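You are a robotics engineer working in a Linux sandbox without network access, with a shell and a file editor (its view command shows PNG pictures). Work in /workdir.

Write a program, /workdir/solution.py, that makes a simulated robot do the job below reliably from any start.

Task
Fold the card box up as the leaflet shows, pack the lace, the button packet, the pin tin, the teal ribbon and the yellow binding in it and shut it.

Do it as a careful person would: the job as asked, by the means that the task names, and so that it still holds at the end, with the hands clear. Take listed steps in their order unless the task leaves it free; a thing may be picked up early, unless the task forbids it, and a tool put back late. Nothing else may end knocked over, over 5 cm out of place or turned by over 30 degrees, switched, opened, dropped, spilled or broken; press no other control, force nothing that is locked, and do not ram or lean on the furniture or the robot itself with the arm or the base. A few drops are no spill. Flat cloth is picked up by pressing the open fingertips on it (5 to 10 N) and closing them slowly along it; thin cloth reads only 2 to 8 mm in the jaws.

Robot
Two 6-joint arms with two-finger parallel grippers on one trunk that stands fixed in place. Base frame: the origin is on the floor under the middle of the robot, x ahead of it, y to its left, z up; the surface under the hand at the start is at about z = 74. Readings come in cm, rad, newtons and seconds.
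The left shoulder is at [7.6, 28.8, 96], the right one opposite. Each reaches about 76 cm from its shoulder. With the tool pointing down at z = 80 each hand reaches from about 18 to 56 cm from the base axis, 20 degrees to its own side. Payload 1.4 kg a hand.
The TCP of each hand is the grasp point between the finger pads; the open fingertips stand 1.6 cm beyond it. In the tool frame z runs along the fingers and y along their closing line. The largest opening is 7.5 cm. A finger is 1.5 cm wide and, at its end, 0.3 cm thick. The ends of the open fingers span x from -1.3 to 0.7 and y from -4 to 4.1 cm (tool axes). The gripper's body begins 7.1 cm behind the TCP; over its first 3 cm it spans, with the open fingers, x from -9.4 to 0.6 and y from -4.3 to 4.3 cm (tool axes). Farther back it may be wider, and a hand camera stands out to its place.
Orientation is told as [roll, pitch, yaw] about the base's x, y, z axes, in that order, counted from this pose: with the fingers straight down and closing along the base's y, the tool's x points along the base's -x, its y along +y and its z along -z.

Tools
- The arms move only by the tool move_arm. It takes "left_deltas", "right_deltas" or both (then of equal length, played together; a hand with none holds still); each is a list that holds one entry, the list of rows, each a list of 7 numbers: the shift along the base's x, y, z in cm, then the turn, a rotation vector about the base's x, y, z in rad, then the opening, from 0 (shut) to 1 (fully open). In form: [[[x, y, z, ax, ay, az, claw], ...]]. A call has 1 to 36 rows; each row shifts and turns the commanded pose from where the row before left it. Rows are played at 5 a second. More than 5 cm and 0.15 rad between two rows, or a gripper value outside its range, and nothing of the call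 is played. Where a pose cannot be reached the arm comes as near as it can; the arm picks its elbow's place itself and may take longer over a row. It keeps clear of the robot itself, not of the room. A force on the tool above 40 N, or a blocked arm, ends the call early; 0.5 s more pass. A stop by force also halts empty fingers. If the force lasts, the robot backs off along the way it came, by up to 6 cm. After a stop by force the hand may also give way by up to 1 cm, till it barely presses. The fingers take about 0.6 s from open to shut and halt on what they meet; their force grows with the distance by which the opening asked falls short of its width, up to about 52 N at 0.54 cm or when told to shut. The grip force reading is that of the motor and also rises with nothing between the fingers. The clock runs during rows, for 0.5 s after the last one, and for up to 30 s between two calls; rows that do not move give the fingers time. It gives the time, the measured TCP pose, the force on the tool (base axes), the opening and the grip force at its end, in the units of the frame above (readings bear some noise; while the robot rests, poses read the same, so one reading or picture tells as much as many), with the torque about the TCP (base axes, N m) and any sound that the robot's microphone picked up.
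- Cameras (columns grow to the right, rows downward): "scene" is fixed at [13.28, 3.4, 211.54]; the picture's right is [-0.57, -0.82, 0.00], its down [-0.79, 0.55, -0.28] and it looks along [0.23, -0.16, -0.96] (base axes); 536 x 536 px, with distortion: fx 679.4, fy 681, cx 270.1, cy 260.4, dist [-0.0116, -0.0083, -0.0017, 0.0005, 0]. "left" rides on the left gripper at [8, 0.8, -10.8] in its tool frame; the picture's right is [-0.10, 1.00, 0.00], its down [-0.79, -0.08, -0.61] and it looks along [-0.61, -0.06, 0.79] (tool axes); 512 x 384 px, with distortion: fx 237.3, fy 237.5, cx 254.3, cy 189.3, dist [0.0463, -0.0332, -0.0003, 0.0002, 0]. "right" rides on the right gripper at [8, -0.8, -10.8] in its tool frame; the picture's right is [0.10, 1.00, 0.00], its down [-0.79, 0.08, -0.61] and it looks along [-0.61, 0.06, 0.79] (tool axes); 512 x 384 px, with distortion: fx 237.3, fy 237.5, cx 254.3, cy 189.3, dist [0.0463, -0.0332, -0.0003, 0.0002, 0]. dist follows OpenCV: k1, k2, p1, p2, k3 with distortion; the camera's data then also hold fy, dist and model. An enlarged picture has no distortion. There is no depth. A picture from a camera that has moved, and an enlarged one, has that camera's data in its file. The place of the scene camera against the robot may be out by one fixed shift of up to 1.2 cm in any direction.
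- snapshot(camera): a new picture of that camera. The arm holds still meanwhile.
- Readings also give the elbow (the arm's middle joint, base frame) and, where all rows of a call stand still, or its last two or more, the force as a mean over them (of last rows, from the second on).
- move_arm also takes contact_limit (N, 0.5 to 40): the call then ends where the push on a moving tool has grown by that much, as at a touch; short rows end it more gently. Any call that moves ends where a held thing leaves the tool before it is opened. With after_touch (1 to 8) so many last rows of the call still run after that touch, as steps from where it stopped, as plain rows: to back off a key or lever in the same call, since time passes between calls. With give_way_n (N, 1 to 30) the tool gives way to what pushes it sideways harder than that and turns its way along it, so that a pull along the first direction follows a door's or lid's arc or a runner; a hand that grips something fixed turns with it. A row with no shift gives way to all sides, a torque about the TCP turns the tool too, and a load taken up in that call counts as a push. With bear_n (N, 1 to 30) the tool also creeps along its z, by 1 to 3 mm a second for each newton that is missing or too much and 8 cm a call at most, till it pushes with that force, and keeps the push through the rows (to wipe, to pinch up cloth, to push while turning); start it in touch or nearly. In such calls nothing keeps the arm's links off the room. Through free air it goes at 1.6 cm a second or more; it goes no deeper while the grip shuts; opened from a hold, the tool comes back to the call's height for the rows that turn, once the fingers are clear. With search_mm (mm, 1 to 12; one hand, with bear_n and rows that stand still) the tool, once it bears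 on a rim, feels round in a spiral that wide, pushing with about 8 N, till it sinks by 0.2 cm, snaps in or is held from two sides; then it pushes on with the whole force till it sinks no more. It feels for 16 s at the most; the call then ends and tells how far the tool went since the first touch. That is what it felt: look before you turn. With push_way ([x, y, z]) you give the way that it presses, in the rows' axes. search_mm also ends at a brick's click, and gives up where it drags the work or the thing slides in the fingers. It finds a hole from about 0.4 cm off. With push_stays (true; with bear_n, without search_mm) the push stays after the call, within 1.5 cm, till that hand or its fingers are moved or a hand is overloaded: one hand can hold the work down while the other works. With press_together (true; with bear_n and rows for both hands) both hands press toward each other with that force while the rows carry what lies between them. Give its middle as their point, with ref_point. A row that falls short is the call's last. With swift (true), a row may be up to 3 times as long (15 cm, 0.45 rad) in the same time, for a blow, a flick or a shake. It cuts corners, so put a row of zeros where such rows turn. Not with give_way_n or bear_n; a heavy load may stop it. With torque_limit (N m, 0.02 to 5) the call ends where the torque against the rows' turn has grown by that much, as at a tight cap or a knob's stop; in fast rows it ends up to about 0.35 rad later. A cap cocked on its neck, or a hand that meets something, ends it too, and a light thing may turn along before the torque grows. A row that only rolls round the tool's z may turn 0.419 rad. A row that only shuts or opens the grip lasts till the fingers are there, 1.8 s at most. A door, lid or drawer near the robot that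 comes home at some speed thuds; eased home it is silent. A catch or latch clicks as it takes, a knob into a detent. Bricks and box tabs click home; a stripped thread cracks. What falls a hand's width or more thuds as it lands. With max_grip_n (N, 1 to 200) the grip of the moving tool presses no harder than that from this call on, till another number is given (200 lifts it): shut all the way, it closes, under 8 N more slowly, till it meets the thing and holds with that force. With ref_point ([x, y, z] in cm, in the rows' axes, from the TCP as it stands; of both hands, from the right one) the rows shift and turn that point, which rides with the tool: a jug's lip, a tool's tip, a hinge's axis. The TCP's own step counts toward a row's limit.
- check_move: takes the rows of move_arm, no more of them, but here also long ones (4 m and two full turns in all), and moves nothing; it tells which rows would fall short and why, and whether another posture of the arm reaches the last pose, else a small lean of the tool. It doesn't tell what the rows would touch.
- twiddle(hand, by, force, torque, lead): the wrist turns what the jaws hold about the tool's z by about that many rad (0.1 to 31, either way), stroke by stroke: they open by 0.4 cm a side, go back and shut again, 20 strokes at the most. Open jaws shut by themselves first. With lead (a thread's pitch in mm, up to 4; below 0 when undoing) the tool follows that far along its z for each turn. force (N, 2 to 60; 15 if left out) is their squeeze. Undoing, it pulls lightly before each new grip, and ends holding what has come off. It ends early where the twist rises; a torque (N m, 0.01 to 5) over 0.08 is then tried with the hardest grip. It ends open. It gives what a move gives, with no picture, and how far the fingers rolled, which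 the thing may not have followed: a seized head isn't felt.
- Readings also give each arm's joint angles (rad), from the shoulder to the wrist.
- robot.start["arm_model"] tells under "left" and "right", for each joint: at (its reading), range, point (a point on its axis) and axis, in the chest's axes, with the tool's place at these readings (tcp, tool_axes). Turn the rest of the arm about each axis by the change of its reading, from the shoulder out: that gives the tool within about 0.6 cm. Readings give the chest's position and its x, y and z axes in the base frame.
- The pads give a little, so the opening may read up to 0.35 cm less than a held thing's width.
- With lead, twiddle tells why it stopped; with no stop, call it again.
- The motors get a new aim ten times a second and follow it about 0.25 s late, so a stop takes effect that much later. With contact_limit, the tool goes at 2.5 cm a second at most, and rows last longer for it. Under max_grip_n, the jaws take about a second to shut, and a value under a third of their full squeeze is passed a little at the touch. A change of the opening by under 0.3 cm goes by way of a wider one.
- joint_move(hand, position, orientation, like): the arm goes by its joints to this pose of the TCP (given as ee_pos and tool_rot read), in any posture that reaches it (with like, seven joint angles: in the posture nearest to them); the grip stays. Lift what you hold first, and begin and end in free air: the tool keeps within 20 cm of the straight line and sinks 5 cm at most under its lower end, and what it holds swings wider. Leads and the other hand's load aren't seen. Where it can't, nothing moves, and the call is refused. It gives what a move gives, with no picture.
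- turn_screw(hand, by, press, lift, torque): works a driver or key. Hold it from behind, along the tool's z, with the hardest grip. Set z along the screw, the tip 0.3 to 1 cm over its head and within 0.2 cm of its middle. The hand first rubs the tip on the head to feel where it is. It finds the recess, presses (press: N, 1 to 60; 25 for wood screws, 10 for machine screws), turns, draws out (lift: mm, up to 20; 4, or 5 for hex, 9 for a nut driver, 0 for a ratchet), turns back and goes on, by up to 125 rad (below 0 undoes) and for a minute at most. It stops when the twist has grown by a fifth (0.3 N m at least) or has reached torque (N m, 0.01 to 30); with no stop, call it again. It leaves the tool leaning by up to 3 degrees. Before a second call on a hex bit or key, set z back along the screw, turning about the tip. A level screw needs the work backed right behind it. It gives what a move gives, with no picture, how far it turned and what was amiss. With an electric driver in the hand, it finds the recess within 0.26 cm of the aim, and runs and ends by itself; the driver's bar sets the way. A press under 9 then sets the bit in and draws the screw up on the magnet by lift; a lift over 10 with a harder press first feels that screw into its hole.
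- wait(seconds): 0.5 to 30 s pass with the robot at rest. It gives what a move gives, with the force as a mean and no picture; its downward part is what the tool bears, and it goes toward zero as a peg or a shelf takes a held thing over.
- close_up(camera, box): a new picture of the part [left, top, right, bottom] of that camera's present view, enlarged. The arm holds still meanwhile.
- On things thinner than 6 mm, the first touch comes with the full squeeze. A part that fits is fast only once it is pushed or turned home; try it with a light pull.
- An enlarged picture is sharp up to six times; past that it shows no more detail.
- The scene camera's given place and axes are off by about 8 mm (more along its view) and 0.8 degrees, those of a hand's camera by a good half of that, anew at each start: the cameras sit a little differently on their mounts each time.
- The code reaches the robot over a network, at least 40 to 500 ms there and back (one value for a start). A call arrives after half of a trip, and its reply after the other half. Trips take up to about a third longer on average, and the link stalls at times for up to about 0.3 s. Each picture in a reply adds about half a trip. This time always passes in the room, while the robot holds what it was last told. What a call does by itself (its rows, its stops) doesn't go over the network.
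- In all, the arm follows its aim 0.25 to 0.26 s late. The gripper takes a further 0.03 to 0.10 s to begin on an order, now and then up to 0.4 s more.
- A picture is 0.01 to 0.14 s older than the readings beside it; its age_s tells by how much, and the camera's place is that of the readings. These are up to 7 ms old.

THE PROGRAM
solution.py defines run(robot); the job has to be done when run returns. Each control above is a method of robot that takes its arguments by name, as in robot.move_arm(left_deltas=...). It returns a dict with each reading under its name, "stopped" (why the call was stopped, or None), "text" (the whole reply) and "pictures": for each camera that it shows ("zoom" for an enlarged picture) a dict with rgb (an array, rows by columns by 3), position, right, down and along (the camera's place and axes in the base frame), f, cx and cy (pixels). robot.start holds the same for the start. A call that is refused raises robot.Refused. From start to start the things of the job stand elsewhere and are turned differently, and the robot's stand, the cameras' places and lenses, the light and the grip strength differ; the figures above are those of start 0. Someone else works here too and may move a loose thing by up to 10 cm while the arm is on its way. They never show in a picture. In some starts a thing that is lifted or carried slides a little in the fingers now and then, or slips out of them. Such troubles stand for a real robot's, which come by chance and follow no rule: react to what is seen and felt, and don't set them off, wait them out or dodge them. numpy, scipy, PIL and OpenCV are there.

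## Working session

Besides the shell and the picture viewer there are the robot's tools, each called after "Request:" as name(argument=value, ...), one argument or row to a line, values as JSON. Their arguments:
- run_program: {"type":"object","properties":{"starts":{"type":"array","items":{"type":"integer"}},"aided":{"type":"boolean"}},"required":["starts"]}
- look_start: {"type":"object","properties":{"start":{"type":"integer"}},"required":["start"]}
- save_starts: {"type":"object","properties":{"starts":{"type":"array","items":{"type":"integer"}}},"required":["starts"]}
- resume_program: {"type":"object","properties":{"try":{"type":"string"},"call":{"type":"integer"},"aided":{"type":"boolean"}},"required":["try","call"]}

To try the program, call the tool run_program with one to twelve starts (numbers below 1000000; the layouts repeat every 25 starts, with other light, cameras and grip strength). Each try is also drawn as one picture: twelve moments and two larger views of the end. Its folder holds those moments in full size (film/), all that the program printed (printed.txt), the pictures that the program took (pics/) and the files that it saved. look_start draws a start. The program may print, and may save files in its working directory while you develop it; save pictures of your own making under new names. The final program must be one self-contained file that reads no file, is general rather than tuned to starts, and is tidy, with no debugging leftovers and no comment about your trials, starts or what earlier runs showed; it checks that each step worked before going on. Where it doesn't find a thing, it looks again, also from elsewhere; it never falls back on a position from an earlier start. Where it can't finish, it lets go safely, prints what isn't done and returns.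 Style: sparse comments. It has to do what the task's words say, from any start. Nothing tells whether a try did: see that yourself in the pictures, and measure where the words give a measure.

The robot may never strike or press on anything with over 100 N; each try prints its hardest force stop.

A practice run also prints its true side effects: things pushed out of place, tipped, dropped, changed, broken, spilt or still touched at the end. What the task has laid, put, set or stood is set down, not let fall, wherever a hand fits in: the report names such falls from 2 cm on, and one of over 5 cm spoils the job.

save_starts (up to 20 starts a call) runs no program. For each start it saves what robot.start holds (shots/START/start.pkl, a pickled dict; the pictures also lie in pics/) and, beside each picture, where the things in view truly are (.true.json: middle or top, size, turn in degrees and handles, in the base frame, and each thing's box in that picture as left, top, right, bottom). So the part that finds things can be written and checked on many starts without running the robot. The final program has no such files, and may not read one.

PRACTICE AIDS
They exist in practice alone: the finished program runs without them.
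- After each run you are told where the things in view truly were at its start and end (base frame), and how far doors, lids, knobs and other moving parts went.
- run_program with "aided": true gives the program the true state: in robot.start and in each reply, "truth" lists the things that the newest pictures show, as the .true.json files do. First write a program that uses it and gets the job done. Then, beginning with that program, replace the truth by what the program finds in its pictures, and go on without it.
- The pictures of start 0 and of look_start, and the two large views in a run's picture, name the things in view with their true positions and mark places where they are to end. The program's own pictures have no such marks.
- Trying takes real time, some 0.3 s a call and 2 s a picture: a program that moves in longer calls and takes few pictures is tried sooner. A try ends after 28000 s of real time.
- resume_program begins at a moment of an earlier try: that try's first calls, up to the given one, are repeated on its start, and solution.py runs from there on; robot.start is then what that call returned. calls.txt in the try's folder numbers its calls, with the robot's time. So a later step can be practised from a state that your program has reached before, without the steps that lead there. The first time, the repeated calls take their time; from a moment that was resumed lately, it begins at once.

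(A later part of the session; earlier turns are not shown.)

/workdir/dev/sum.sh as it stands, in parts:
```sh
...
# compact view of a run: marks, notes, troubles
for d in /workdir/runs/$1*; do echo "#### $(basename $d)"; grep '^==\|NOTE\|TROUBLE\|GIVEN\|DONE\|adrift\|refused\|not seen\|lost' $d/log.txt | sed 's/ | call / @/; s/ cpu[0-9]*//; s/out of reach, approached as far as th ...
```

Request:
run_program(
  starts=[0,2,6,13,3,12,1,4,5,7],
  aided=true,
)

```text
start 0: the program ran to its end; ended at 1640 s after 985 calls; force stops 0; side effects: none; picture: runs/088_start0/film.png
truly, at the start (base frame, cm): card box middle [48.7, -11.3, 74.1], turned 39.0 degrees; lace middle [51.1, 27.0, 74.9], turned 42.0 degrees; card box inside top [48.6, -11.2, 74.3], turned 39.0 degrees; button packet middle [61.8, 9.2, 74.9], turned -35.0 degrees; pin tin middle [64.5, -29.8, 74.9], turned 90.0 degrees; teal ribbon middle [36.5, -30.5, 74.9], turned 99.0 degrees; yellow binding middle [51.0, -45.5, 74.9], turned -67.0 degrees; card box lid middle [35.8, 4.8, 74.1], turned to -0.0 degrees (shut 90.0, open 0.0); card box lid flap middle [29.8, 12.3, 74.1], turned to 0.0 degrees (shut 90.0, open 0.0); card box left lid wing middle [27.4, -1.6, 74.1], turned to 0.0 degrees (shut 90.0, open 0.0); card box right lid wing middle [43.8, 11.6, 74.1], turned to 0.0 degrees (shut 90.0, open 0.0); card box left side middle [39.6, -18.6, 74.1], turned to 0.0 degrees (shut 90.0, open 0.0); card box back wall middle [42.1, -3.1, 74.1], turned to -0.0 degrees (shut 90.0, open 0.0); card box left back ear middle [33.1, -10.3, 74.1], turned to 0.0 degrees (shut 90.0, open 0.0); card box left front ear middle [46.4, -26.9, 74.1], turned to -0.0 degrees (shut 90.0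, open 0.0); card box right back ear middle [51.1, 4.1, 74.1], turned to 0.0 degrees (shut 90.0, open 0.0)
truly, at the end (base frame, cm): card box middle [39.1, -8.8, 74.1], turned 13.0 degrees; lace middle [37.1, -6.5, 75.2], turned 24.0 degrees; card box inside top [39.1, -8.6, 74.3], turned 13.0 degrees; button packet middle [43.0, -2.7, 75.2], turned 10.0 degrees; pin tin middle [42.5, -11.5, 75.2], turned 109.0 degrees; teal ribbon middle [38.1, -13.5, 75.2], turned 125.0 degrees; yellow binding middle [46.2, -11.7, 76.3], turned -66.0 degrees; card box lid flap middle [35.1, 8.5, 92.0], turned to 73.8 degrees (shut 90.0, open 0.0); card box lid middle [35.6, 6.3, 83.9], turned to 22.6 degrees (shut 90.0, open 0.0); card box right lid wing middle [44.6, 6.9, 85.1], turned to 83.6 degrees (shut 90.0, open 0.0); card box wall top middle [40.9, -16.4, 79.0], turned to 85.4 degrees (shut 90.0, open 0.0); card box left front ear middle [34.8, -17.9, 76.6], turned to 89.6 degrees (shut 90.0, open 0.0); card box front wall middle [41.0, -16.8, 76.6], turned to 89.4 degrees (shut 90.0, open 0.0); card box inner wall middle [40.8, -16.1, 76.6], turned to 93.7 degrees (shut 90.0, open 0.0); card box left lid wing middle [27.3, 2.9, 85.1], turned to 83.8 degrees (shut 90.0, open 0.0); card box left side middle [30.2, -10.9, 76.6], turned to 89.5 degrees (shut 90.0, open 0.0)
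truly, parts that move: card box lid turns from 90 (shut) to 0 (open) degrees: -0 at the start, -1.5 to 51.3 on the way, 22.6 at the end; card box lid flap turns from 90 (shut) to 0 (open) degrees: 0 at the start, -18.7 to 130.5 on the way, 73.8 at the end; card box left lid wing turns from 90 (shut) to 0 (open) degrees: 0 at the start, 0 to 165.1 on the way, 83.8 at the end; card box right lid wing turns from 90 (shut) to 0 (open) degrees: 0 at the start, 0 to 162.2 on the way, 83.6 at the end; card box left side turns from 90 (shut) to 0 (open) degrees: 0 at the start, -0.1 to 147.5 on the way, 89.5 at the end; card box back wall turns from 90 (shut) to 0 (open) degrees: -0 at the start, -1.4 to 90.5 on the way, 39.1 at the end; card box left back ear turns from 90 (shut) to 0 (open) degrees: 0 at the start, -29.1 to 172 on the way, 89.9 at the end; card box left front ear turns from 90 (shut) to 0 (open) degrees: -0 at the start, -29.1 to 156.9 on the way, 89.6 at the end
Not done: pack yellow binding does not succeed

start 2: the program ran to its end; ended at 1715 s after 816 calls; force stops 0; side effects: none; picture: runs/088_start2/film.png
truly, at the start (base frame, cm): card box middle [46.7, -11.4, 74.1], turned -6.0 degrees; lace middle [55.1, 39.9, 74.9], turned -161.0 degrees; card box inside top [46.7, -11.2, 74.3], turned -6.0 degrees; button packet middle [30.8, 16.4, 74.9], turned 57.0 degrees; pin tin middle [36.9, -34.0, 74.9], turned -116.0 degrees; teal ribbon middle [33.4, -44.6, 74.9], turned 108.0 degrees; yellow binding middle [54.9, -37.7, 74.9], turned 74.0 degrees; card box left back ear middle [36.4, 0.3, 74.1], turned to 0.0 degrees (shut 90.0, open 0.0); card box left lid wing middle [38.5, 10.6, 74.1], turned to 0.0 degrees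 (shut 90.0, open 0.0); card box left side middle [35.2, -10.1, 74.1], turned to 0.0 degrees (shut 90.0, open 0.0); card box back wall middle [47.9, -0.9, 74.1], turned to -0.0 degrees (shut 90.0, open 0.0); card box lid middle [49.0, 9.1, 74.1], turned to 0.0 degrees (shut 90.0, open 0.0); card box lid flap middle [50.0, 18.7, 74.1], turned to 0.0 degrees (shut 90.0, open 0.0); card box left front ear middle [34.1, -20.8, 74.1], turned to -0.0 degrees (shut 90.0, open 0.0); card box right lid wing middle [59.5, 8.3, 74.1], turned to 0.0 degrees (shut 90.0, open 0.0); card box front wall middle [45.6, -21.9, 74.1], turned to -0.0 degrees (shut 90.0, open 0.0)
truly, at the end (base frame, cm): card box middle [38.3, -8.2, 74.1], turned 11.0 degrees; card box inside top [38.3, -8.0, 74.3], turned 11.0 degrees; card box wall top middle [39.7, -15.9, 79.0], turned to 80.4 degrees (shut 90.0, open 0.0); card box left front ear middle [33.6, -17.0, 76.6], turned to 89.6 degrees (shut 90.0, open 0.0); card box front wall middle [39.8, -16.2, 76.6], turned to 89.5 degrees (shut 90.0, open 0.0); card box lid flap middle [39.6, -15.1, 77.2], turned to 87.5 degrees (shut 90.0, open 0.0); card box inner wall middle [39.7, -15.5, 76.7], turned to 98.6 degrees (shut 90.0, open 0.0); card box back wall middle [36.8, 0.0, 76.6], turned to 87.3 degrees (shut 90.0, open 0.0); card box left back ear middle [30.5, -1.6, 76.6], turned to 89.5 degrees (shut 90.0, open 0.0); card box lid middle [38.2, -7.4, 79.0], turned to 92.1 degrees (shut 90.0, open 0.0); card box left lid wing middle [29.6, -9.4, 77.2], turned to 87.6 degrees (shut 90.0, open 0.0); card box left side middle [29.3, -9.9, 76.6], turned to 89.1 degrees (shut 90.0, open 0.0); card box right lid wing middle [46.8, -6.1, 77.2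], turned to 87.7 degrees (shut 90.0, open 0.0); card box right side middle [47.3, -6.5, 76.6], turned to 89.5 degrees (shut 90.0, open 0.0)
truly, parts that move: card box left back ear turns from 90 (shut) to 0 (open) degrees: 0 at the start, -32.1 to 161.3 on the way, 89.5 at the end; card box left lid wing turns from 90 (shut) to 0 (open) degrees: 0 at the start, 0 to 165 on the way, 87.6 at the end; card box left side turns from 90 (shut) to 0 (open) degrees: 0 at the start, -0.1 to 148.4 on the way, 89.1 at the end; card box back wall turns from 90 (shut) to 0 (open) degrees: -0 at the start, -1.7 to 90.5 on the way, 87.3 at the end; card box lid turns from 90 (shut) to 0 (open) degrees: 0 at the start, -1.7 to 92.1 on the way, 92.1 at the end; card box lid flap turns from 90 (shut) to 0 (open) degrees: 0 at the start, -19.5 to 111.6 on the way, 87.5 at the end; card box left front ear turns from 90 (shut) to 0 (open) degrees: -0 at the start, -32.1 to 158.4 on the way, 89.6 at the end; card box right lid wing turns from 90 (shut) to 0 (open) degrees: 0 at the start, 0 to 161.4 on the way, 87.7 at the end

start 6: the program ran to its end; ended at 1637 s after 744 calls; force stops 0; side effects: none; picture: runs/088_start6/film.png
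truly, at the start (base frame, cm): card box middle [49.2, -11.8, 74.1], turned 12.0 degrees; lace middle [51.3, 34.4, 74.9], turned -86.0 degrees; card box inside top [49.1, -11.7, 74.3], turned 12.0 degrees; button packet middle [71.0, 32.6, 74.9], turned -90.0 degrees; pin tin middle [39.0, -35.6, 74.9], turned 112.0 degrees; teal ribbon middle [61.4, -42.0, 74.9], turned 150.0 degrees; yellow binding middle [65.0, -32.3, 74.9], turned -24.0 degrees; card box left side middle [37.9, -14.2, 74.1], turned to 0.0 degrees (shut 90.0, open 0.0); card box left back ear middle [35.7, -3.9, 74.1], turned to 0.0 degrees (shut 90.0, open 0.0); card box left front ear middle [40.1, -24.7, 74.1], turned to -0.0 degrees (shut 90.0, open 0.0); card box left lid wing middle [34.5, 6.5, 74.1], turned to 0.0 degrees (shut 90.0, open 0.0); card box back wall middle [47.0, -1.5, 74.1], turned to -0.0 degrees (shut 90.0, open 0.0); card box front wall middle [51.4, -22.2, 74.1], turned to -0.0 degrees (shut 90.0, open 0.0); card box wall top middle [51.9, -24.9, 74.1], turned to -0.0 degrees (shut 90.0, open 0.0); card box inner wall middle [52.5, -27.5, 74.1], turned to 0.0 degrees (shut 90.0, open 0.0); card box lid flap middle [42.9, 17.7, 74.1], turned to 0.0 degrees (shut 90.0, open 0.0)
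truly, at the end (base frame, cm): card box inside top [38.7, -7.6, 74.3], turned 8.0 degrees; card box lid flap middle [39.7, -14.5, 80.6], turned to 91.4 degrees (shut 90.0, open 0.0); card box wall top middle [39.9, -15.6, 79.0], turned to 80.7 degrees (shut 90.0, open 0.0); card box lid middle [38.6, -6.8, 80.7], turned to 80.4 degrees (shut 90.0, open 0.0); card box front wall middle [39.9, -15.9, 76.6], turned to 89.5 degrees (shut 90.0, open 0.0); card box right lid wing middle [47.4, -6.2, 79.0], turned to 87.2 degrees (shut 90.0, open 0.0); card box left front ear middle [33.6, -16.5, 76.6], turned to 89.6 degrees (shut 90.0, open 0.0); card box left lid wing middle [30.0, -8.8, 79.0], turned to 87.2 degrees (shut 90.0, open 0.0); card box right side middle [47.8, -6.4, 76.6], turned to 88.7 degrees (shut 90.0, open 0.0); card box left side middle [29.6, -9.1, 76.6], turned to 88.7 degrees (shut 90.0, open 0.0); card box right back ear middle [44.0, 0.9, 76.6], turned to 89.3 degrees (shut 90.0, open 0.0); card box back wall middle [37.5, 0.4, 76.6], turned to 86.1 degrees (shut 90.0, open 0.0); card box left back ear middle [31.1, -1.0, 76.6], turned to 89.3 degrees (shut 90.0, open 0.0)
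truly, parts that move: card box left side turns from 90 (shut) to 0 (open) degrees: 0 at the start, -0.1 to 149.5 on the way, 88.7 at the end; card box left back ear turns from 90 (shut) to 0 (open) degrees: 0 at the start, -17.3 to 166.1 on the way, 89.3 at the end; card box left front ear turns from 90 (shut) to 0 (open) degrees: -0 at the start, -37.1 to 157.4 on the way, 89.6 at the end; card box left lid wing turns from 90 (shut) to 0 (open) degrees: 0 at the start, 0 to 164.6 on the way, 87.2 at the end; card box back wall turns from 90 (shut) to 0 (open) degrees: -0 at the start, -1.6 to 90.5 on the way, 86.1 at the end; card box front wall turns from 90 (shut) to 0 (open) degrees: -0 at the start, -0 to 90.9 on the way, 89.5 at the end; card box wall top turns from 90 (shut) to 0 (open) degrees: -0 at the start, -0 to 98.4 on the way, 80.7 at the end; card box inner wall turns from 90 (shut) to 0 (open) degrees: 0 at the start, 0 to 110.3 on the way, 98.4 at the end
Not done: the teal ribbon is not found

start 13: the program ran to its end; ended at 1442 s after 853 calls; force stops 0; side effects: none; picture: runs/088_start13/film.png
truly, at the start (base frame, cm): card box middle [47.3, -4.8, 74.1], turned -23.0 degrees; lace middle [52.2, 38.5, 74.9], turned 70.0 degrees; card box inside top [47.4, -4.7, 74.3], turned -23.0 degrees; button packet middle [40.4, 28.5, 74.9], turned -7.0 degrees; pin tin middle [57.5, -28.9, 74.9], turned -21.0 degrees; teal ribbon middle [36.6, -44.4, 74.9], turned 10.0 degrees; yellow binding middle [56.0, -39.7, 74.9], turned 148.0 degrees; card box left side middle [36.6, -0.4, 74.1], turned to 0.0 degrees (shut 90.0, open 0.0); card box left back ear middle [40.7, 9.3, 74.1], turned to 0.0 degrees (shut 90.0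, open 0.0); card box left front ear middle [32.5, -10.3, 74.1], turned to -0.0 degrees (shut 90.0, open 0.0); card box left lid wing middle [45.6, 18.5, 74.1], turned to 0.0 degrees (shut 90.0, open 0.0); card box back wall middle [51.3, 4.9, 74.1], turned to -0.0 degrees (shut 90.0, open 0.0); card box front wall middle [43.2, -14.6, 74.1], turned to -0.0 degrees (shut 90.0, open 0.0); card box wall top middle [42.2, -17.1, 74.1], turned to -0.0 degrees (shut 90.0, open 0.0); card box inner wall middle [41.2, -19.6, 74.1], turned to 0.0 degrees (shut 90.0, open 0.0); card box lid middle [55.2, 14.2, 74.1], turned to 0.0 degrees (shut 90.0, open 0.0)
truly, at the end (base frame, cm): card box middle [39.7, -9.1, 74.1], turned 12.0 degrees; lace middle [43.5, -2.7, 75.2], turned 7.0 degrees; card box inside top [39.6, -8.9, 74.3], turned 12.0 degrees; button packet middle [38.5, 33.8, 74.9], turned 7.0 degrees; pin tin middle [40.3, -7.8, 75.2], turned -23.0 degrees; teal ribbon middle [36.7, -12.4, 75.2], turned 46.0 degrees; yellow binding middle [46.6, -10.3, 75.2], turned 164.0 degrees; card box wall top middle [41.3, -16.8, 79.0], turned to 82.4 degrees (shut 90.0, open 0.0); card box left front ear middle [35.2, -18.1, 76.5], turned to 89.6 degrees (shut 90.0, open 0.0); card box front wall middle [41.4, -17.1, 76.6], turned to 89.5 degrees (shut 90.0, open 0.0); card box inner wall middle [41.2, -16.4, 76.7], turned to 96.6 degrees (shut 90.0, open 0.0); card box lid flap middle [33.6, 19.7, 76.2], turned to 53.4 degrees (shut 90.0, open 0.0); card box left side middle [30.7, -11.0, 76.6], turned to 90.7 degrees (shut 90.0, open 0.0); card box left lid wing middle [26.7, 9.5, 76.2], turned to 85.1 degrees (shut 90.0, open 0.0); card box right front ear middle [47.4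, -15.5, 76.6], turned to 89.6 degrees (shut 90.0, open 0.0); card box lid middle [35.4, 11.1, 74.4], turned to 0.5 degrees (shut 90.0, open 0.0)
truly, parts that move: card box left side turns from 90 (shut) to 0 (open) degrees: 0 at the start, -0.9 to 150.4 on the way, 90.7 at the end; card box left back ear turns from 90 (shut) to 0 (open) degrees: 0 at the start, -40.7 to 170.5 on the way, 90 at the end; card box left front ear turns from 90 (shut) to 0 (open) degrees: -0 at the start, -40.8 to 167.2 on the way, 89.6 at the end; card box left lid wing turns from 90 (shut) to 0 (open) degrees: 0 at the start, 0 to 165.9 on the way, 85.1 at the end; card box back wall turns from 90 (shut) to 0 (open) degrees: -0 at the start, -1.5 to 90.5 on the way, 0.8 at the end; card box front wall turns from 90 (shut) to 0 (open) degrees: -0 at the start, -0 to 90.9 on the way, 89.5 at the end; card box wall top turns from 90 (shut) to 0 (open) degrees: -0 at the start, -0 to 98.4 on the way, 82.4 at the end; card box inner wall turns from 90 (shut) to 0 (open) degrees: 0 at the start, 0 to 110.1 on the way, 96.6 at the end
Not done: raise_back back does not succeed

start 3: the program ran to its end; ended at 1217 s after 620 calls; force stops 0; side effects: none; picture: runs/088_start3/film.png
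truly, at the start (base frame, cm): card box middle [46.7, -10.8, 74.1], turned 1.0 degrees; lace middle [36.4, 32.1, 74.9], turned 79.0 degrees; card box inside top [46.7, -10.7, 74.3], turned 1.0 degrees; button packet middle [30.0, 20.0, 74.9], turned 120.0 degrees; pin tin middle [59.8, -44.4, 74.9], turned -32.0 degrees; teal ribbon middle [28.9, -41.7, 74.9], turned 4.0 degrees; yellow binding middle [46.0, -38.3, 74.9], turned -77.0 degrees; card box left back ear middle [34.9, -0.6, 74.1], turned to 0.0 degrees (shut 90.0, open 0.0); card box left lid wing middle [35.7, 9.9, 74.1], turned to 0.0 degrees (shut 90.0, open 0.0); card box left side middle [35.2, -11.1, 74.1], turned to 0.0 degrees (shut 90.0, open 0.0); card box back wall middle [46.5, -0.3, 74.1], turned to -0.0 degrees (shut 90.0, open 0.0); card box lid middle [46.2, 9.8, 74.1], turned to 0.0 degrees (shut 90.0, open 0.0); card box left front ear middle [35.4, -21.8, 74.1], turned to -0.0 degrees (shut 90.0, open 0.0); card box lid flap middle [46.0, 19.4, 74.1], turned to 0.0 degrees (shut 90.0, open 0.0); card box front wall middle [47.0, -21.4, 74.1], turned to -0.0 degrees (shut 90.0, open 0.0); card box right back ear middle [58.0, 0.0, 74.1], turned to 0.0 degrees (shut 90.0, open 0.0)
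truly, at the end (base frame, cm): card box middle [39.1, -9.4, 74.1], turned 11.0 degrees; lace middle [31.9, 33.6, 74.9], turned 9.0 degrees; card box inside top [39.0, -9.3, 74.3], turned 11.0 degrees; button packet middle [42.2, 33.6, 74.9], turned -174.0 degrees; pin tin middle [59.8, -44.4, 74.9], turned -32.0 degrees; teal ribbon middle [28.9, -41.7, 74.9], turned 4.0 degrees; yellow binding middle [46.0, -38.3, 74.9], turned -77.0 degrees; card box lid flap middle [34.4, 14.9, 87.2], turned to 57.2 degrees (shut 90.0, open 0.0); card box left lid wing middle [27.0, 6.4, 82.6], turned to 85.8 degrees (shut 90.0, open 0.0); card box lid middle [35.5, 8.9, 80.9], turned to 4.9 degrees (shut 90.0, open 0.0); card box wall top middle [40.5, -17.1, 79.0], turned to 79.9 degrees (shut 90.0, open 0.0); card box left front ear middle [34.4, -18.3, 76.6], turned to 89.6 degrees (shut 90.0, open 0.0); card box front wall middle [40.6, -17.5, 76.6], turned to 89.5 degrees (shut 90.0, open 0.0); card box inner wall middle [40.5, -16.8, 76.7], turned to 99.2 degrees (shut 90.0, open 0.0); card box right lid wing middle [44.4, 9.8, 82.6], turned to 83.6 degrees (shut 90.0, open 0.0); card box left side middle [30.0, -11.2, 76.6], turned to 89.1 degrees (shut 90.0, open 0.0)
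truly, parts that move: card box left back ear turns from 90 (shut) to 0 (open) degrees: 0 at the start, -45.7 to 168.4 on the way, 89.9 at the end; card box left lid wing turns from 90 (shut) to 0 (open) degrees: 0 at the start, 0 to 165.1 on the way, 85.8 at the end; card box left side turns from 90 (shut) to 0 (open) degrees: 0 at the start, 0 to 152.1 on the way, 89.1 at the end; card box back wall turns from 90 (shut) to 0 (open) degrees: -0 at the start, -1.4 to 90.5 on the way, 90.5 at the end; card box lid turns from 90 (shut) to 0 (open) degrees: 0 at the start, -0.5 to 20 on the way, 4.9 at the end; card box left front ear turns from 90 (shut) to 0 (open) degrees: -0 at the start, -45.7 to 156.4 on the way, 89.6 at the end; card box lid flap turns from 90 (shut) to 0 (open) degrees: 0 at the start, -17.6 to 113.4 on the way, 57.2 at the end; card box front wall turns from 90 (shut) to 0 (open) degrees: -0 at the start, -0 to 91.2 on the way, 89.5 at the end
Not done: raise_back back does not succeed

start 12: the program ran to its end; ended at 1082 s after 625 calls; force stops 1, the hardest at 41 N; side effects: none; picture: runs/088_start12/film.png
truly, at the start (base frame, cm): card box middle [51.4, -14.7, 74.1], turned -3.0 degrees; lace middle [45.9, 29.1, 74.9], turned 97.0 degrees; card box inside top [51.4, -14.6, 74.3], turned -3.0 degrees; button packet middle [33.4, 4.1, 74.9], turned 147.0 degrees; pin tin middle [52.1, -43.4, 74.9], turned 110.0 degrees; teal ribbon middle [40.4, -39.4, 74.9], turned 43.0 degrees; yellow binding middle [33.6, -17.5, 74.9], turned 154.0 degrees; card box left front ear middle [39.3, -24.9, 74.1], turned to -0.0 degrees (shut 90.0, open 0.0); card box inner wall middle [50.6, -30.7, 74.1], turned to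 0.0 degrees (shut 90.0, open 0.0); card box wall top middle [50.8, -28.0, 74.1], turned to -0.0 degrees (shut 90.0, open 0.0); card box front wall middle [50.9, -25.3, 74.1], turned to -0.0 degrees (shut 90.0, open 0.0); card box left side middle [39.8, -14.2, 74.1], turned to 0.0 degrees (shut 90.0, open 0.0); card box left back ear middle [40.3, -3.7, 74.1], turned to 0.0 degrees (shut 90.0, open 0.0); card box right front ear middle [62.4, -26.0, 74.1], turned to -0.0 degrees (shut 90.0, open 0.0); card box lid flap middle [52.7, 15.5, 74.1], turned to 0.0 degrees (shut 90.0, open 0.0); card box back wall middle [51.9, -4.2, 74.1], turned to -0.0 degrees (shut 90.0, open 0.0)
truly, at the end (base frame, cm): card box middle [38.2, -7.3, 74.2], turned 1.0 degrees; lace middle [49.3, 34.5, 74.9], turned -173.0 degrees; card box inside top [38.2, -7.1, 74.3], turned 1.0 degrees; button packet middle [35.3, 34.4, 74.9], turned -171.0 degrees; pin tin middle [52.1, -43.4, 74.9], turned 110.0 degrees; teal ribbon middle [40.4, -39.4, 74.9], turned 43.0 degrees; yellow binding middle [36.5, -49.4, 74.9], turned 97.0 degrees; card box inner wall middle [38.5, -18.2, 80.6], turned to 48.2 degrees (shut 90.0, open 0.0); card box wall top middle [38.5, -18.8, 78.1], turned to 11.7 degrees (shut 90.0, open 0.0); card box left front ear middle [32.0, -15.5, 76.8], turned to 84.7 degrees (shut 90.0, open 0.0); card box front wall middle [38.5, -17.0, 76.0], turned to 48.7 degrees (shut 90.0, open 0.0); card box right front ear middle [45.3, -15.6, 77.1], turned to 77.2 degrees (shut 90.0, open 0.0); card box left side middle [28.9, -7.5, 76.6], turned to 85.2 degrees (shut 90.0, open 0.0); card box left lid wing middle [27.2, 13.4, 74.2], turned to 0.2 degrees (shut 90.0, open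 0.0); card box right side middle [47.9, -7.0, 76.5], turned to 77.8 degrees (shut 90.0, open 0.0); card box left back ear middle [31.3, 0.9, 76.8], turned to 78.7 degrees (shut 90.0, open 0.0)
truly, parts that move: card box left front ear turns from 90 (shut) to 0 (open) degrees: -0 at the start, -36 to 158.3 on the way, 84.7 at the end; card box inner wall turns from 90 (shut) to 0 (open) degrees: 0 at the start, 0 to 121.5 on the way, 48.2 at the end; card box wall top turns from 90 (shut) to 0 (open) degrees: -0 at the start, -6.3 to 60.9 on the way, 11.7 at the end; card box front wall turns from 90 (shut) to 0 (open) degrees: -0 at the start, -0 to 91.7 on the way, 48.7 at the end; card box left side turns from 90 (shut) to 0 (open) degrees: 0 at the start, -0.8 to 149.2 on the way, 85.2 at the end; card box left back ear turns from 90 (shut) to 0 (open) degrees: 0 at the start, -35.9 to 151.9 on the way, 78.7 at the end; card box right front ear turns from 90 (shut) to 0 (open) degrees: -0 at the start, -32.2 to 152.4 on the way, 77.2 at the end; card box lid flap turns from 90 (shut) to 0 (open) degrees: 0 at the start, 0 to 0.2 on the way, 0.2 at the end
Not done: lock_front front does not succeed

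start 1: the program ran to its end; ended at 1052 s after 607 calls; force stops 0; side effects: none; picture: runs/088_start1/film.png
truly, at the start (base frame, cm): card box middle [49.5, -5.9, 74.1], turned -8.0 degrees; lace middle [39.0, 49.8, 74.9], turned -13.0 degrees; card box inside top [49.6, -5.7, 74.3], turned -8.0 degrees; button packet middle [41.6, 28.6, 74.9], turned -99.0 degrees; pin tin middle [66.6, -23.9, 74.9], turned 143.0 degrees; teal ribbon middle [57.2, -30.0, 74.9], turned 174.0 degrees; yellow binding middle [49.4, -39.3, 74.9], turned 135.0 degrees; card box left back ear middle [39.7, 6.2, 74.1], turned to 0.0 degrees (shut 90.0, open 0.0); card box left lid wing middle [42.2, 16.4, 74.1], turned to 0.0 degrees (shut 90.0, open 0.0); card box left side middle [38.1, -4.2, 74.1], turned to 0.0 degrees (shut 90.0, open 0.0); card box back wall middle [51.1, 4.6, 74.1], turned to -0.0 degrees (shut 90.0, open 0.0); card box lid middle [52.6, 14.5, 74.1], turned to 0.0 degrees (shut 90.0, open 0.0); card box left front ear middle [36.5, -14.8, 74.1], turned to -0.0 degrees (shut 90.0, open 0.0); card box lid flap middle [54.0, 24.0, 74.1], turned to 0.0 degrees (shut 90.0, open 0.0); card box front wall middle [48.0, -16.3, 74.1], turned to -0.0 degrees (shut 90.0, open 0.0); card box right back ear middle [62.5, 2.8, 74.1], turned to 0.0 degrees (shut 90.0, open 0.0)
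truly, at the end (base frame, cm): card box middle [39.9, -8.3, 74.1], turned 1.0 degrees; lace middle [39.0, 49.8, 74.9], turned -13.0 degrees; card box inside top [39.9, -8.1, 74.3], turned 1.0 degrees; button packet middle [38.2, 33.4, 74.9], turned -172.0 degrees; pin tin middle [66.6, -23.9, 74.9], turned 143.0 degrees; teal ribbon middle [54.5, -48.0, 74.9], turned 154.0 degrees; yellow binding middle [49.4, -39.3, 74.9], turned 135.0 degrees; card box inner wall middle [40.3, -22.9, 77.5], turned to 38.3 degrees (shut 90.0, open 0.0); card box left front ear middle [33.7, -16.5, 76.8], turned to 84.7 degrees (shut 90.0, open 0.0); card box wall top middle [40.3, -21.5, 75.3], turned to 9.1 degrees (shut 90.0, open 0.0); card box front wall middle [40.2, -18.8, 74.7], turned to 12.5 degrees (shut 90.0, open 0.0); card box right front ear middle [46.8, -16.3, 76.9], turned to 83.0 degrees (shut 90.0, open 0.0); card box left side middle [30.6, -8.5, 76.6], turned to 84.9 degrees (shut 90.0, open 0.0); card box right side middle [49.4, -8.0, 76.5], turned to 81.9 degrees (shut 90.0, open 0.0); card box left back ear middle [33.1, -0.4, 76.8], turned to 85.8 degrees (shut 90.0, open 0.0); card box left lid wing middle [28.9, 12.4, 74.2], turned to 0.3 degrees (shut 90.0, open 0.0)
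truly, parts that move: card box left back ear turns from 90 (shut) to 0 (open) degrees: 0 at the start, -39.2 to 169.8 on the way, 85.8 at the end; card box left lid wing turns from 90 (shut) to 0 (open) degrees: 0 at the start, 0 to 0.4 on the way, 0.3 at the end; card box left side turns from 90 (shut) to 0 (open) degrees: 0 at the start, -0.6 to 150.2 on the way, 84.9 at the end; card box back wall turns from 90 (shut) to 0 (open) degrees: -0 at the start, -1.5 to 9 on the way, 0.1 at the end; card box lid turns from 90 (shut) to 0 (open) degrees: 0 at the start, -0.3 to 0.1 on the way, -0.2 at the end; card box left front ear turns from 90 (shut) to 0 (open) degrees: -0 at the start, -39.3 to 160.8 on the way, 84.7 at the end; card box lid flap turns from 90 (shut) to 0 (open) degrees: 0 at the start, 0 to 0.3 on the way, 0.2 at the end; card box front wall turns from 90 (shut) to 0 (open) degrees: -0 at the start, -0.3 to 92 on the way, 12.5 at the end
Not done: raise_front front does not succeed

start 4: the program ran to its end; ended at 1567 s after 822 calls; force stops 0; side effects: none; picture: runs/088_start4/film.png
truly, at the start (base frame, cm): card box middle [46.7, -8.4, 74.1], turned 17.0 degrees; lace middle [51.6, 32.5, 74.9], turned 127.0 degrees; card box inside top [46.6, -8.2, 74.3], turned 17.0 degrees; button packet middle [42.1, 35.6, 74.9], turned 114.0 degrees; pin tin middle [68.8, -36.8, 74.9], turned -69.0 degrees; teal ribbon middle [41.1, -42.4, 74.9], turned -158.0 degrees; yellow binding middle [51.6, -38.7, 74.9], turned -140.0 degrees; card box left front ear middle [38.8, -22.0, 74.1], turned to -0.0 degrees (shut 90.0, open 0.0); card box left side middle [35.6, -11.8, 74.1], turned to 0.0 degrees (shut 90.0, open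 0.0); card box front wall middle [49.8, -18.5, 74.1], turned to -0.0 degrees (shut 90.0, open 0.0); card box wall top middle [50.6, -21.1, 74.1], turned to -0.0 degrees (shut 90.0, open 0.0); card box inner wall middle [51.4, -23.7, 74.1], turned to 0.0 degrees (shut 90.0, open 0.0); card box lid flap middle [37.8, 20.5, 74.1], turned to 0.0 degrees (shut 90.0, open 0.0); card box left back ear middle [32.5, -1.7, 74.1], turned to 0.0 degrees (shut 90.0, open 0.0); card box back wall middle [43.6, 1.7, 74.1], turned to -0.0 degrees (shut 90.0, open 0.0); card box right front ear middle [60.9, -15.2, 74.1], turned to -0.0 degrees (shut 90.0, open 0.0)
truly, at the end (base frame, cm): card box middle [38.0, -8.1, 74.1], turned 11.0 degrees; card box inside top [38.0, -8.0, 74.3], turned 11.0 degrees; card box wall top middle [39.5, -15.9, 79.0], turned to 81.0 degrees (shut 90.0, open 0.0); card box back wall middle [36.5, 0.0, 76.6], turned to 87.4 degrees (shut 90.0, open 0.0); card box front wall middle [39.6, -16.2, 76.6], turned to 89.5 degrees (shut 90.0, open 0.0); card box left front ear middle [33.4, -17.0, 76.6], turned to 89.6 degrees (shut 90.0, open 0.0); card box lid flap middle [39.4, -15.0, 77.0], turned to 86.9 degrees (shut 90.0, open 0.0); card box inner wall middle [39.4, -15.5, 76.7], turned to 98.0 degrees (shut 90.0, open 0.0); card box left back ear middle [30.2, -1.7, 76.6], turned to 89.6 degrees (shut 90.0, open 0.0); card box lid middle [37.9, -7.4, 78.9], turned to 92.7 degrees (shut 90.0, open 0.0); card box right lid wing middle [46.6, -6.1, 77.1], turned to 87.8 degrees (shut 90.0, open 0.0); card box left lid wing middle [29.3, -9.4, 77.1], turned to 87.7 degrees (shut 90.0, open 0.0); card box right side middle [47.0, -6.4, 76.6], turned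 to 89.9 degrees (shut 90.0, open 0.0); card box left side middle [29.0, -9.9, 76.6], turned to 89.2 degrees (shut 90.0, open 0.0); leaflet middle [77.4, 2.5, 87.3], turned -78.0 degrees
truly, parts that move: card box left front ear turns from 90 (shut) to 0 (open) degrees: -0 at the start, -20 to 156.5 on the way, 89.6 at the end; card box left side turns from 90 (shut) to 0 (open) degrees: 0 at the start, -0.8 to 143.8 on the way, 89.2 at the end; card box front wall turns from 90 (shut) to 0 (open) degrees: -0 at the start, -0 to 90.8 on the way, 89.5 at the end; card box wall top turns from 90 (shut) to 0 (open) degrees: -0 at the start, -0 to 98.3 on the way, 81 at the end; card box inner wall turns from 90 (shut) to 0 (open) degrees: 0 at the start, 0 to 109.2 on the way, 98 at the end; card box lid flap turns from 90 (shut) to 0 (open) degrees: 0 at the start, -19.4 to 118 on the way, 86.9 at the end; card box left back ear turns from 90 (shut) to 0 (open) degrees: 0 at the start, -20 to 172 on the way, 89.6 at the end; card box back wall turns from 90 (shut) to 0 (open) degrees: -0 at the start, -1.6 to 90.6 on the way, 87.4 at the end

start 5: the program ran to its end; ended at 590 s after 328 calls; force stops 0; side effects: none; picture: runs/088_start5/film.png
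truly, at the start (base frame, cm): card box middle [42.7, -2.3, 74.1], turned 33.0 degrees; lace middle [64.9, 43.0, 74.9], turned 114.0 degrees; card box inside top [42.6, -2.2, 74.3], turned 33.0 degrees; button packet middle [51.6, 31.9, 74.9], turned 135.0 degrees; pin tin middle [56.2, -25.9, 74.9], turned -115.0 degrees; teal ribbon middle [39.7, -36.2, 74.9], turned -129.0 degrees; yellow binding middle [31.7, -24.4, 74.9], turned -89.0 degrees; card box left front ear middle [38.9, -17.6, 74.1], turned to -0.0 degrees (shut 90.0, open 0.0); card box left side middle [33.0, -8.6, 74.1], turned to 0.0 degrees (shut 90.0, open 0.0); card box front wall middle [48.5, -11.2, 74.1], turned to -0.0 degrees (shut 90.0, open 0.0); card box wall top middle [50.0, -13.5, 74.1], turned to -0.0 degrees (shut 90.0, open 0.0); card box inner wall middle [51.4, -15.8, 74.1], turned to -0.0 degrees (shut 90.0, open 0.0); card box left back ear middle [27.3, 0.2, 74.1], turned to 0.0 degrees (shut 90.0, open 0.0); card box lid flap middle [26.3, 23.0, 74.1], turned to 0.0 degrees (shut 90.0, open 0.0); card box back wall middle [37.0, 6.6, 74.1], turned to -0.0 degrees (shut 90.0, open 0.0); card box right front ear middle [58.3, -5.0, 74.1], turned to -0.0 degrees (shut 90.0, open 0.0)
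truly, at the end (base frame, cm): card box middle [39.5, -8.6, 74.1], turned 1.0 degrees; lace middle [64.9, 43.0, 74.9], turned 114.0 degrees; card box inside top [39.5, -8.4, 74.3], turned 1.0 degrees; button packet middle [51.6, 31.9, 74.9], turned 135.0 degrees; pin tin middle [53.1, -46.5, 74.9], turned -138.0 degrees; teal ribbon middle [45.3, -36.6, 74.9], turned -129.0 degrees; yellow binding middle [31.4, -38.3, 74.9], turned -117.0 degrees; card box lid flap middle [38.7, 21.6, 74.2], turned to 0.2 degrees (shut 90.0, open 0.0); card box lid middle [39.0, 12.0, 74.2], turned to -0.1 degrees (shut 90.0, open 0.0); card box wall top middle [39.8, -21.9, 74.2], turned to -0.0 degrees (shut 90.0, open 0.0); card box inner wall middle [39.9, -24.6, 74.2], turned to -0.0 degrees (shut 90.0, open 0.0); card box front wall middle [39.8, -19.2, 74.2], turned to 0.0 degrees (shut 90.0, open 0.0); card box right lid wing middle [49.5, 12.6, 74.2], turned to 0.9 degrees (shut 90.0, open 0.0); card box left front ear middle [28.2, -19.7, 74.2], turned to -0.1 degrees (shut 90.0, open 0.0); card box left lid wing middle [28.4, 12.0, 74.2], turned to 0.3 degrees (shut 90.0, open 0.0); card box back wall middle [39.2, 2.0, 74.2], turned to 0.0 degrees (shut 90.0, open 0.0)
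truly, parts that move: card box left front ear turns from 90 (shut) to 0 (open) degrees: -0 at the start, -0.1 to -0 on the way, -0.1 at the end; card box left side turns from 90 (shut) to 0 (open) degrees: 0 at the start, 0 to 1.8 on the way, 1.1 at the end; card box front wall turns from 90 (shut) to 0 (open) degrees: -0 at the start, -0 to -0 on the way, 0 at the end; card box wall top turns from 90 (shut) to 0 (open) degrees: -0 at the start, -0 to -0 on the way, -0 at the end; card box inner wall turns from 90 (shut) to 0 (open) degrees: -0 at the start, -0 to -0 on the way, -0 at the end; card box left back ear turns from 90 (shut) to 0 (open) degrees: 0 at the start, 0 to 0.2 on the way, 0.1 at the end; card box lid flap turns from 90 (shut) to 0 (open) degrees: 0 at the start, 0 to 0.3 on the way, 0.2 at the end; card box back wall turns from 90 (shut) to 0 (open) degrees: -0 at the start, -0 to 2.6 on the way, 0 at the end
Not done: wall far wall does not succeed

start 7: the program ran to its end; ended at 1539 s after 823 calls; force stops 0; side effects: none; picture: runs/088_start7/film.png
truly, at the start (base frame, cm): card box middle [44.5, -1.4, 74.1], turned 3.0 degrees; lace middle [42.0, 43.9, 74.9], turned -100.0 degrees; card box inside top [44.5, -1.2, 74.3], turned 3.0 degrees; button packet middle [52.6, 52.4, 74.9], turned -169.0 degrees; pin tin middle [37.3, -42.2, 74.9], turned 109.0 degrees; teal ribbon middle [30.4, -30.1, 74.9], turned -52.0 degrees; yellow binding middle [58.0, -27.4, 74.9], turned 116.0 degrees; card box left front ear middle [33.7, -12.8, 74.1], turned to -0.0 degrees (shut 90.0, open 0.0); card box inner wall middle [45.5, -17.4, 74.1], turned to 0.0 degrees (shut 90.0, open 0.0); card box wall top middle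 [45.3, -14.7, 74.1], turned to -0.0 degrees (shut 90.0, open 0.0); card box front wall middle [45.2, -12.0, 74.1], turned to -0.0 degrees (shut 90.0, open 0.0); card box left side middle [33.0, -2.1, 74.1], turned to 0.0 degrees (shut 90.0, open 0.0); card box right front ear middle [56.7, -11.4, 74.1], turned to -0.0 degrees (shut 90.0, open 0.0); card box lid flap middle [42.7, 28.8, 74.1], turned to 0.0 degrees (shut 90.0, open 0.0); card box left back ear middle [32.4, 8.4, 74.1], turned to 0.0 degrees (shut 90.0, open 0.0); card box right side middle [56.1, -0.7, 74.1], turned to 0.0 degrees (shut 90.0, open 0.0)
truly, at the end (base frame, cm): card box middle [38.3, -8.6, 74.1], turned 10.0 degrees; card box wall top middle [39.7, -16.3, 79.0], turned to 80.4 degrees (shut 90.0, open 0.0); card box left front ear middle [33.5, -17.4, 76.6], turned to 89.6 degrees (shut 90.0, open 0.0); card box lid flap middle [39.5, -15.5, 77.1], turned to 87.3 degrees (shut 90.0, open 0.0); card box inner wall middle [39.6, -15.9, 76.7], turned to 98.7 degrees (shut 90.0, open 0.0); card box front wall middle [39.8, -16.6, 76.6], turned to 89.5 degrees (shut 90.0, open 0.0); card box left lid wing middle [29.6, -9.8, 77.2], turned to 87.6 degrees (shut 90.0, open 0.0); card box left side middle [29.2, -10.2, 76.6], turned to 89.1 degrees (shut 90.0, open 0.0); card box lid middle [38.1, -7.8, 79.0], turned to 92.2 degrees (shut 90.0, open 0.0); card box right back ear middle [43.2, 0.3, 76.6], turned to 89.6 degrees (shut 90.0, open 0.0); card box back wall middle [36.8, -0.4, 76.6], turned to 87.3 degrees (shut 90.0, open 0.0); card box left back ear middle [30.5, -2.0, 76.6], turned to 89.5 degrees (shut 90.0, open 0.0); card box right lid wing middle [46.8, -6.6, 77.2], turned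 to 87.6 degrees (shut 90.0, open 0.0); card box right side middle [47.3, -6.9, 76.6], turned to 89.1 degrees (shut 90.0, open 0.0); leaflet middle [79.1, 6.2, 87.3], turned -90.0 degrees
truly, parts that move: card box left front ear turns from 90 (shut) to 0 (open) degrees: -0 at the start, -43.8 to 158.6 on the way, 89.6 at the end; card box inner wall turns from 90 (shut) to 0 (open) degrees: 0 at the start, 0 to 109.9 on the way, 98.7 at the end; card box wall top turns from 90 (shut) to 0 (open) degrees: -0 at the start, -0 to 97.5 on the way, 80.4 at the end; card box front wall turns from 90 (shut) to 0 (open) degrees: -0 at the start, -0 to 90.8 on the way, 89.5 at the end; card box left side turns from 90 (shut) to 0 (open) degrees: 0 at the start, 0 to 151.6 on the way, 89.1 at the end; card box right front ear turns from 90 (shut) to 0 (open) degrees: -0 at the start, -32.8 to 160 on the way, 89.6 at the end; card box lid flap turns from 90 (shut) to 0 (open) degrees: 0 at the start, -15.9 to 111.8 on the way, 87.3 at the end; card box left back ear turns from 90 (shut) to 0 (open) degrees: 0 at the start, -44.7 to 162.5 on the way, 89.5 at the end
```

```bash
cd /workdir; for s in 5 1 12; do echo "#### $s"; awk '/== calibrated/,0' runs/088_start$s/log.txt | grep -E "^==|look|NOTE|TROUBLE|GIVEN" | sed -E 's/\| call ([0-9]+) t[0-9]+ cpu[0-9]+/@\1/; s/ +/ /g; s/ fw[01]\??//; s/out of reach, approached as far as the arm can//' | cut -c1-140 | awk '/ look/{l=$0;next}{print $0" |"l; l=""}'; done
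```

```text
#### 5
== calibrated @261 (39.5 -8.6 1)  |
NOTE ['right hand : row 3 (row 3: the arm would meet the other arm; short by 0.5 cm and 0.017 rad)'] |
== wall far wall @283 (39.6 -8.6 1) nW1 | look6 mis 0.00 off [0.07 0.6 ] 1.1 
NOTE ['right hand : row 3 (row 3: the arm would meet the other arm; short by 0.6 cm and 0.017 rad)'] |
== wall far wall @305 (39.5 -8.6 1) nW1 | look7 mis 0.00 off [0.12 0.65] 1.2 
NOTE ['right hand : row 4 (row 4: the arm would meet the other arm; short by 0.5 cm and 0.017 rad)'] |
NOTE ['right hand : row 1 (row 1: the arm would meet the other arm; short by 1.0 cm and 0.035 rad)'] |
== wall far wall @328 (39.5 -8.6 1) nW1 | look8 mis 0.00 off [0.12 0.65] 1.4 
GIVEN UP wall far wall does not succeed |
#### 1
== calibrated @159 (39.4 -7.7 0)  |
== wall far wall @209 (39.7 -7.8 0) nW1? fW75? fF-11 fB-11? | look4 mis 0.00 off [-0.66 0.2 ] 0.1 
== wall near wall @241 (40.0 -7.5 -2) nW84 fW75 nF-20 fF-11 nB-20 fB-11? | look5 mis 0.00 off [-0.41 -0. ] -0.3 
== fold_ear far back ear @269 (40.0 -7.5 -2) nW84 fW74? nF-20 fF-11 nB-20? fB91? | look6 mis 0.00 off [-0.46 0.15] -0.4 
== fold_ear near back ear @297 (40.0 -7.5 -2) nW77 fW74? nF-20 fF-11 nB90? fB91? | look7 mis 0.00 off [-0.56 0.15] -0.4 
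== fold_ear near front ear @325 (40.0 -7.5 -2) nW76 fW74? nF85 fF-11 nB90? fB91? | look8 mis 0.00 off [-0.56 0.2 ] -0.4 
== fold_ear far front ear @353 (40.1 -7.6 -2) nW76 fW72? nF85 fF83 nB90? fB91? | look9 mis 0.00 off [-0.56 0.2 ] -0.4 
== raise_front front @397 (40.1 -7.6 -2) nW84 fW73? nF85 fF83 nB90? fB91? F45 I3 | look10 mis 0.00 off [-0.56 0.25] -0.7 
== stand_wall far wall @412 (40.1 -7.6 -2) nW84 fW85? nF85 fF83 nB90? fB91? F45 I3 | look11 mis 0.00 off [-0.51 0.15] -0.7 
== lock_front front @443 (41.2 -8.0 2) nW85 fW85? nF85 fF83 nB89? fB91? F52 I105 | look12 mis 0.00 off [-0.56 0.3 ] 0.4 nF+11 fF+14 F-5
== move box @457 (38.8 -8.1 0) nW85 fW84 nF85 fF83 nB89 fB91? F51 I105 | look13 mis 0.01 off [-0.6 0. ] 0.0 nF+15 fF+17 I-8
== lock_front front @488 (39.7 -8.3 3) nW72 fW82? nF85 fF83 nB89 fB91? F24 I65 | look14 mis 0.00 off [-0.6 -0.05] -0.2 nF+23 fF+14
== raise_front front @515 (39.8 -8.5 3) nW72 fW82 nF85 fF83 nB89 fB91? F13 I47 | look15 mis 0.02 off [-0.5 0.05] -0.0 fF+20 F-14 I+17
== raise_front front @560 (39.9 -8.4 2) nW85 fW82 nF85 fF83 nB87 fB91? F13 I47 | look16 mis 0.01 off [-0.17 0.05] 0.5 fW+6 F-14 I+15
NOTE ['stopped in row 1 (left hand): the held thing left the tool; the commanded pose is now the measured one'] |
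== raise_front front @607 (39.9 -8.3 1) nW85 fW82 nF85 fF83 nB86 fB90? F12 I47 | look17 mis 0.01 off [-0.32 0.05] 0.5 F-12 I+12
GIVEN UP raise_front front does not succeed |
#### 12
== calibrated @220 (37.6 -7.6 1)  |
NOTE ["right hand : row 2 (row 2: the arm would meet the robot's body; short by 0.6 cm and 0.0 rad)"] |
== wall far wall @273 (37.8 -7.7 2) nW1? fW85? fF-16 fB-16? | look5 mis 0.00 off [ 0.06 -0.65] -1.0 
== wall near wall @304 (38.5 -7.7 -2) nW84 fW85 nF-18 fF-16 nB-18 fB-16? | look6 mis 0.00 off [ 0.16 -0.6 ] -0.9 
== fold_ear far back ear @331 (38.6 -7.5 -2) nW84 fW74 nF-18 fF-16 nB-18 fB89? | look7 mis 0.00 off [ 0.16 -0.7 ] -0.9 
== fold_ear near back ear @358 (38.3 -7.6 -1) nW72? fW74? nF-16 fF-15 nB80? fB89? | look8 mis 0.00 off [ 0.06 -0.65] -1.3 
== fold_ear near front ear @387 (38.3 -7.5 -1) nW73 fW74 nF85 fF-15 nB79 fB89? | look9 mis 0.00 off [ 0.16 -0.65] -1.3 
== fold_ear far front ear @415 (38.2 -7.4 -1) nW73 fW72 nF85 fF77 nB79 fB89? | look10 mis 0.00 off [ 0.21 -0.65] -1.4 
== raise_front front @458 (38.5 -7.2 -1) nW84 fW72 nF85 fF77 nB79 fB89? F45 I3 | look11 mis 0.00 off [ 0.21 -0.65] -1.0 
== stand_wall far wall @475 (38.4 -7.1 -1) nW84? fW85? nF85 fF82 nB79? fB89? F44 I3 | look12 mis 0.00 off [ 0.16 -0.65] -1.0 
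== lock_front front @506 (39.3 -7.5 3) nW85 fW86? nF85 fF84 nB79? fB89? F52 I103 | look13 mis 0.00 off [ 0.11 -0.7 ] -0.6 nF+16 fF+19
NOTE ['stopped in row 1 (right hand): the held thing left the tool; the commanded pose is now the measured one'] |
== lock_front front @531 (39.3 -7.5 3) nW85 fW84? nF84 fF83 nB79? fB89? F52 I94 | look14 mis 0.00 off [ 0.11 -0.65] -0.9 nF+16 fF+18
NOTE ['stopped in row 2 (right hand): the arm was blocked; the commanded pose is now the measured one'] |
NOTE ['stopped in row 7 (right hand): the held thing left the tool; the commanded pose is now the measured one'] |
== lock_front front @564 (41.1 -7.0 3) nW69 fW81? nF71 fF80 nB79? fB89? F50 I61 | look15 mis 0.00 off [ 0.21 -0.7 ] -1.2 fF+17
== move box @578 (38.1 -7.3 1) nW85 fW81 nF85 fF79 nB79 fB89? F48 I61 | look16 mis 0.00 off [ 0.22 -0.7 ] -0.8 fF+24
NOTE ['stopped in row 2 (right hand): the force on the tool passed its limit at 41 N (the readings are from after the stop); the commanded p |
NOTE ['stopped in row 7 (right hand): the held thing left the tool; the commanded pose is now the measured one'] |
== lock_front front @611 (40.2 -6.7 2) nW71 fW78 nF74 fF78 nB79 fB89? F51 I60 | look17 mis 0.00 off [ 0.3 -0.75] -1.6 fF+24
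== move box @625 (38.2 -7.3 1) nW85 fW78 nF85 fF77 nB79 fB89? F49 I60 | look18 mis 0.00 off [ 0.25 -0.65] -0.7 fF+30
GIVEN UP lock_front front does not succeed |
```

```bash
cd /workdir && awk '/== calibrated/,0' runs/088_start5/log.txt | cut -c1-150 | head -24; grep -h stirred runs/088*/log.txt | awk '{printf "%s ", substr($2,1,4)}'
```

```text
== calibrated | call 261 t462 cpu28 (39.5 -8.6 1) 
pair right [4, -1, 10, -23.1, 0] hold [11.17  4.72  1.75] [ 0.06 -0.47 -0.88] room 2.6 merit 2.1
pin l tip [10.56  4.87 -0.09] F [ -2.36   0.19 -14.72] w0.00 lag0.11 9.9 (39.5 -8.6 1) fW0 fF0 fB0
touch r tip [-15.17   4.73   0.12] F [ 1.36  0.27 -7.53] w7.46 lag0.03 1.0 (39.5 -8.6 1) fW0 fF0 fB0
slide r tip [-13.69   4.8    0.19] F [ 7.58 -0.44 -0.24] w7.49 lag0.11 4.8 (39.6 -8.6 1) fW0 fF0 fB0
up r tip [-13.55   4.87   2.03] F [ 7.47 -0.88  4.22] w7.49 lag0.12 5.5 (39.6 -8.7 1 tilt(4, 74.9)) fW4 fF0 fB0
NOTE ['right hand out of reach, approached as far as the arm can: row 3 (row 3: the arm would meet the other arm; short by 0.5 cm and 0.017 rad)']
up r tip [-13.54   4.84   3.02] F [ 6.94 -1.3   9.13] w7.49 lag0.10 6.0 (39.7 -8.7 1 tilt(7, 75.2)) fW7 fF0 fB0
adrift right [ 0.29 -0.01  1.03] [-0.5  -0.9  -1.64  2.82 -0.31 -0.58]
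   look6 mis 0.00 off [0.07 0.6 ] 1.1 
== wall far wall | call 283 t504 cpu30 (39.6 -8.6 1) nW1
pair right [4, -1, 10, -23.1, 0] hold [11.17  4.72  1.75] [ 0.06 -0.47 -0.88] room 2.6 merit 2.0
pin l tip [10.37  5.   -0.13] F [ -2.34   0.16 -14.86] w0.00 lag0.11 9.9 (39.6 -8.7 1) fW0 fF0 fB0
touch r tip [-15.21   4.51   0.15] F [ 1.35  0.62 -8.02] w7.47 lag0.03 0.9 (39.6 -8.7 1) fW0 fF0 fB0
slide r tip [-13.68   4.31   0.17] F [ 7.48  0.22 -0.56] w7.50 lag0.12 5.0 (39.6 -8.7 1) fW0 fF0 fB0
up r tip [-13.52   4.28   2.24] F [7.55 0.05 2.27] w7.50 lag0.12 5.5 (39.6 -8.7 1 tilt(5, 75.0)) fW5 fF0 fB0
NOTE ['right hand out of reach, approached as far as the arm can: row 3 (row 3: the arm would meet the other arm; short by 0.6 cm and 0.017 rad)']
up r tip [-13.53   4.3    3.12] F [ 6.91 -0.44  8.09] w7.50 lag0.08 6.1 (39.7 -8.7 1 tilt(7, 75.3)) fW7 fF0 fB0
adrift right [0.3  0.12 0.87] [-0.28 -0.37 -1.95  2.69  0.04 -0.01]
   look7 mis 0.00 off [0.12 0.65] 1.2 
== wall far wall | call 305 t546 cpu32 (39.5 -8.6 1) nW1
pair right [4, -1, 10, -23.1, 0] hold [11.17  4.72  1.75] [ 0.06 -0.47 -0.88] room 2.6 merit 2.1
pin l tip [10.34  4.97 -0.1 ] F [ -2.35   0.29 -14.84] w0.00 lag0.10 9.9 (39.5 -8.6 1) fW0 fF0 fB0
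touch r tip [-15.13   4.4    0.14] F [ 1.22  0.7  -7.96] w7.44 lag0.03 0.9 (39.5 -8.6 1) fW0 fF0 fB0
0.13 0.59 0.30 0.01 0.53 0.90 0.33 0.17 0.70 1.00 0.17 0.39 0.27 0.05 0.10 0.69 0.28 0.19 0.11 0.02 0.25 0.04 0.57 0.29 0.18 0.06 0.11 0.07 0.13 0.24 0.77 0.28 0.31 0.34 0.15 0.03 
```

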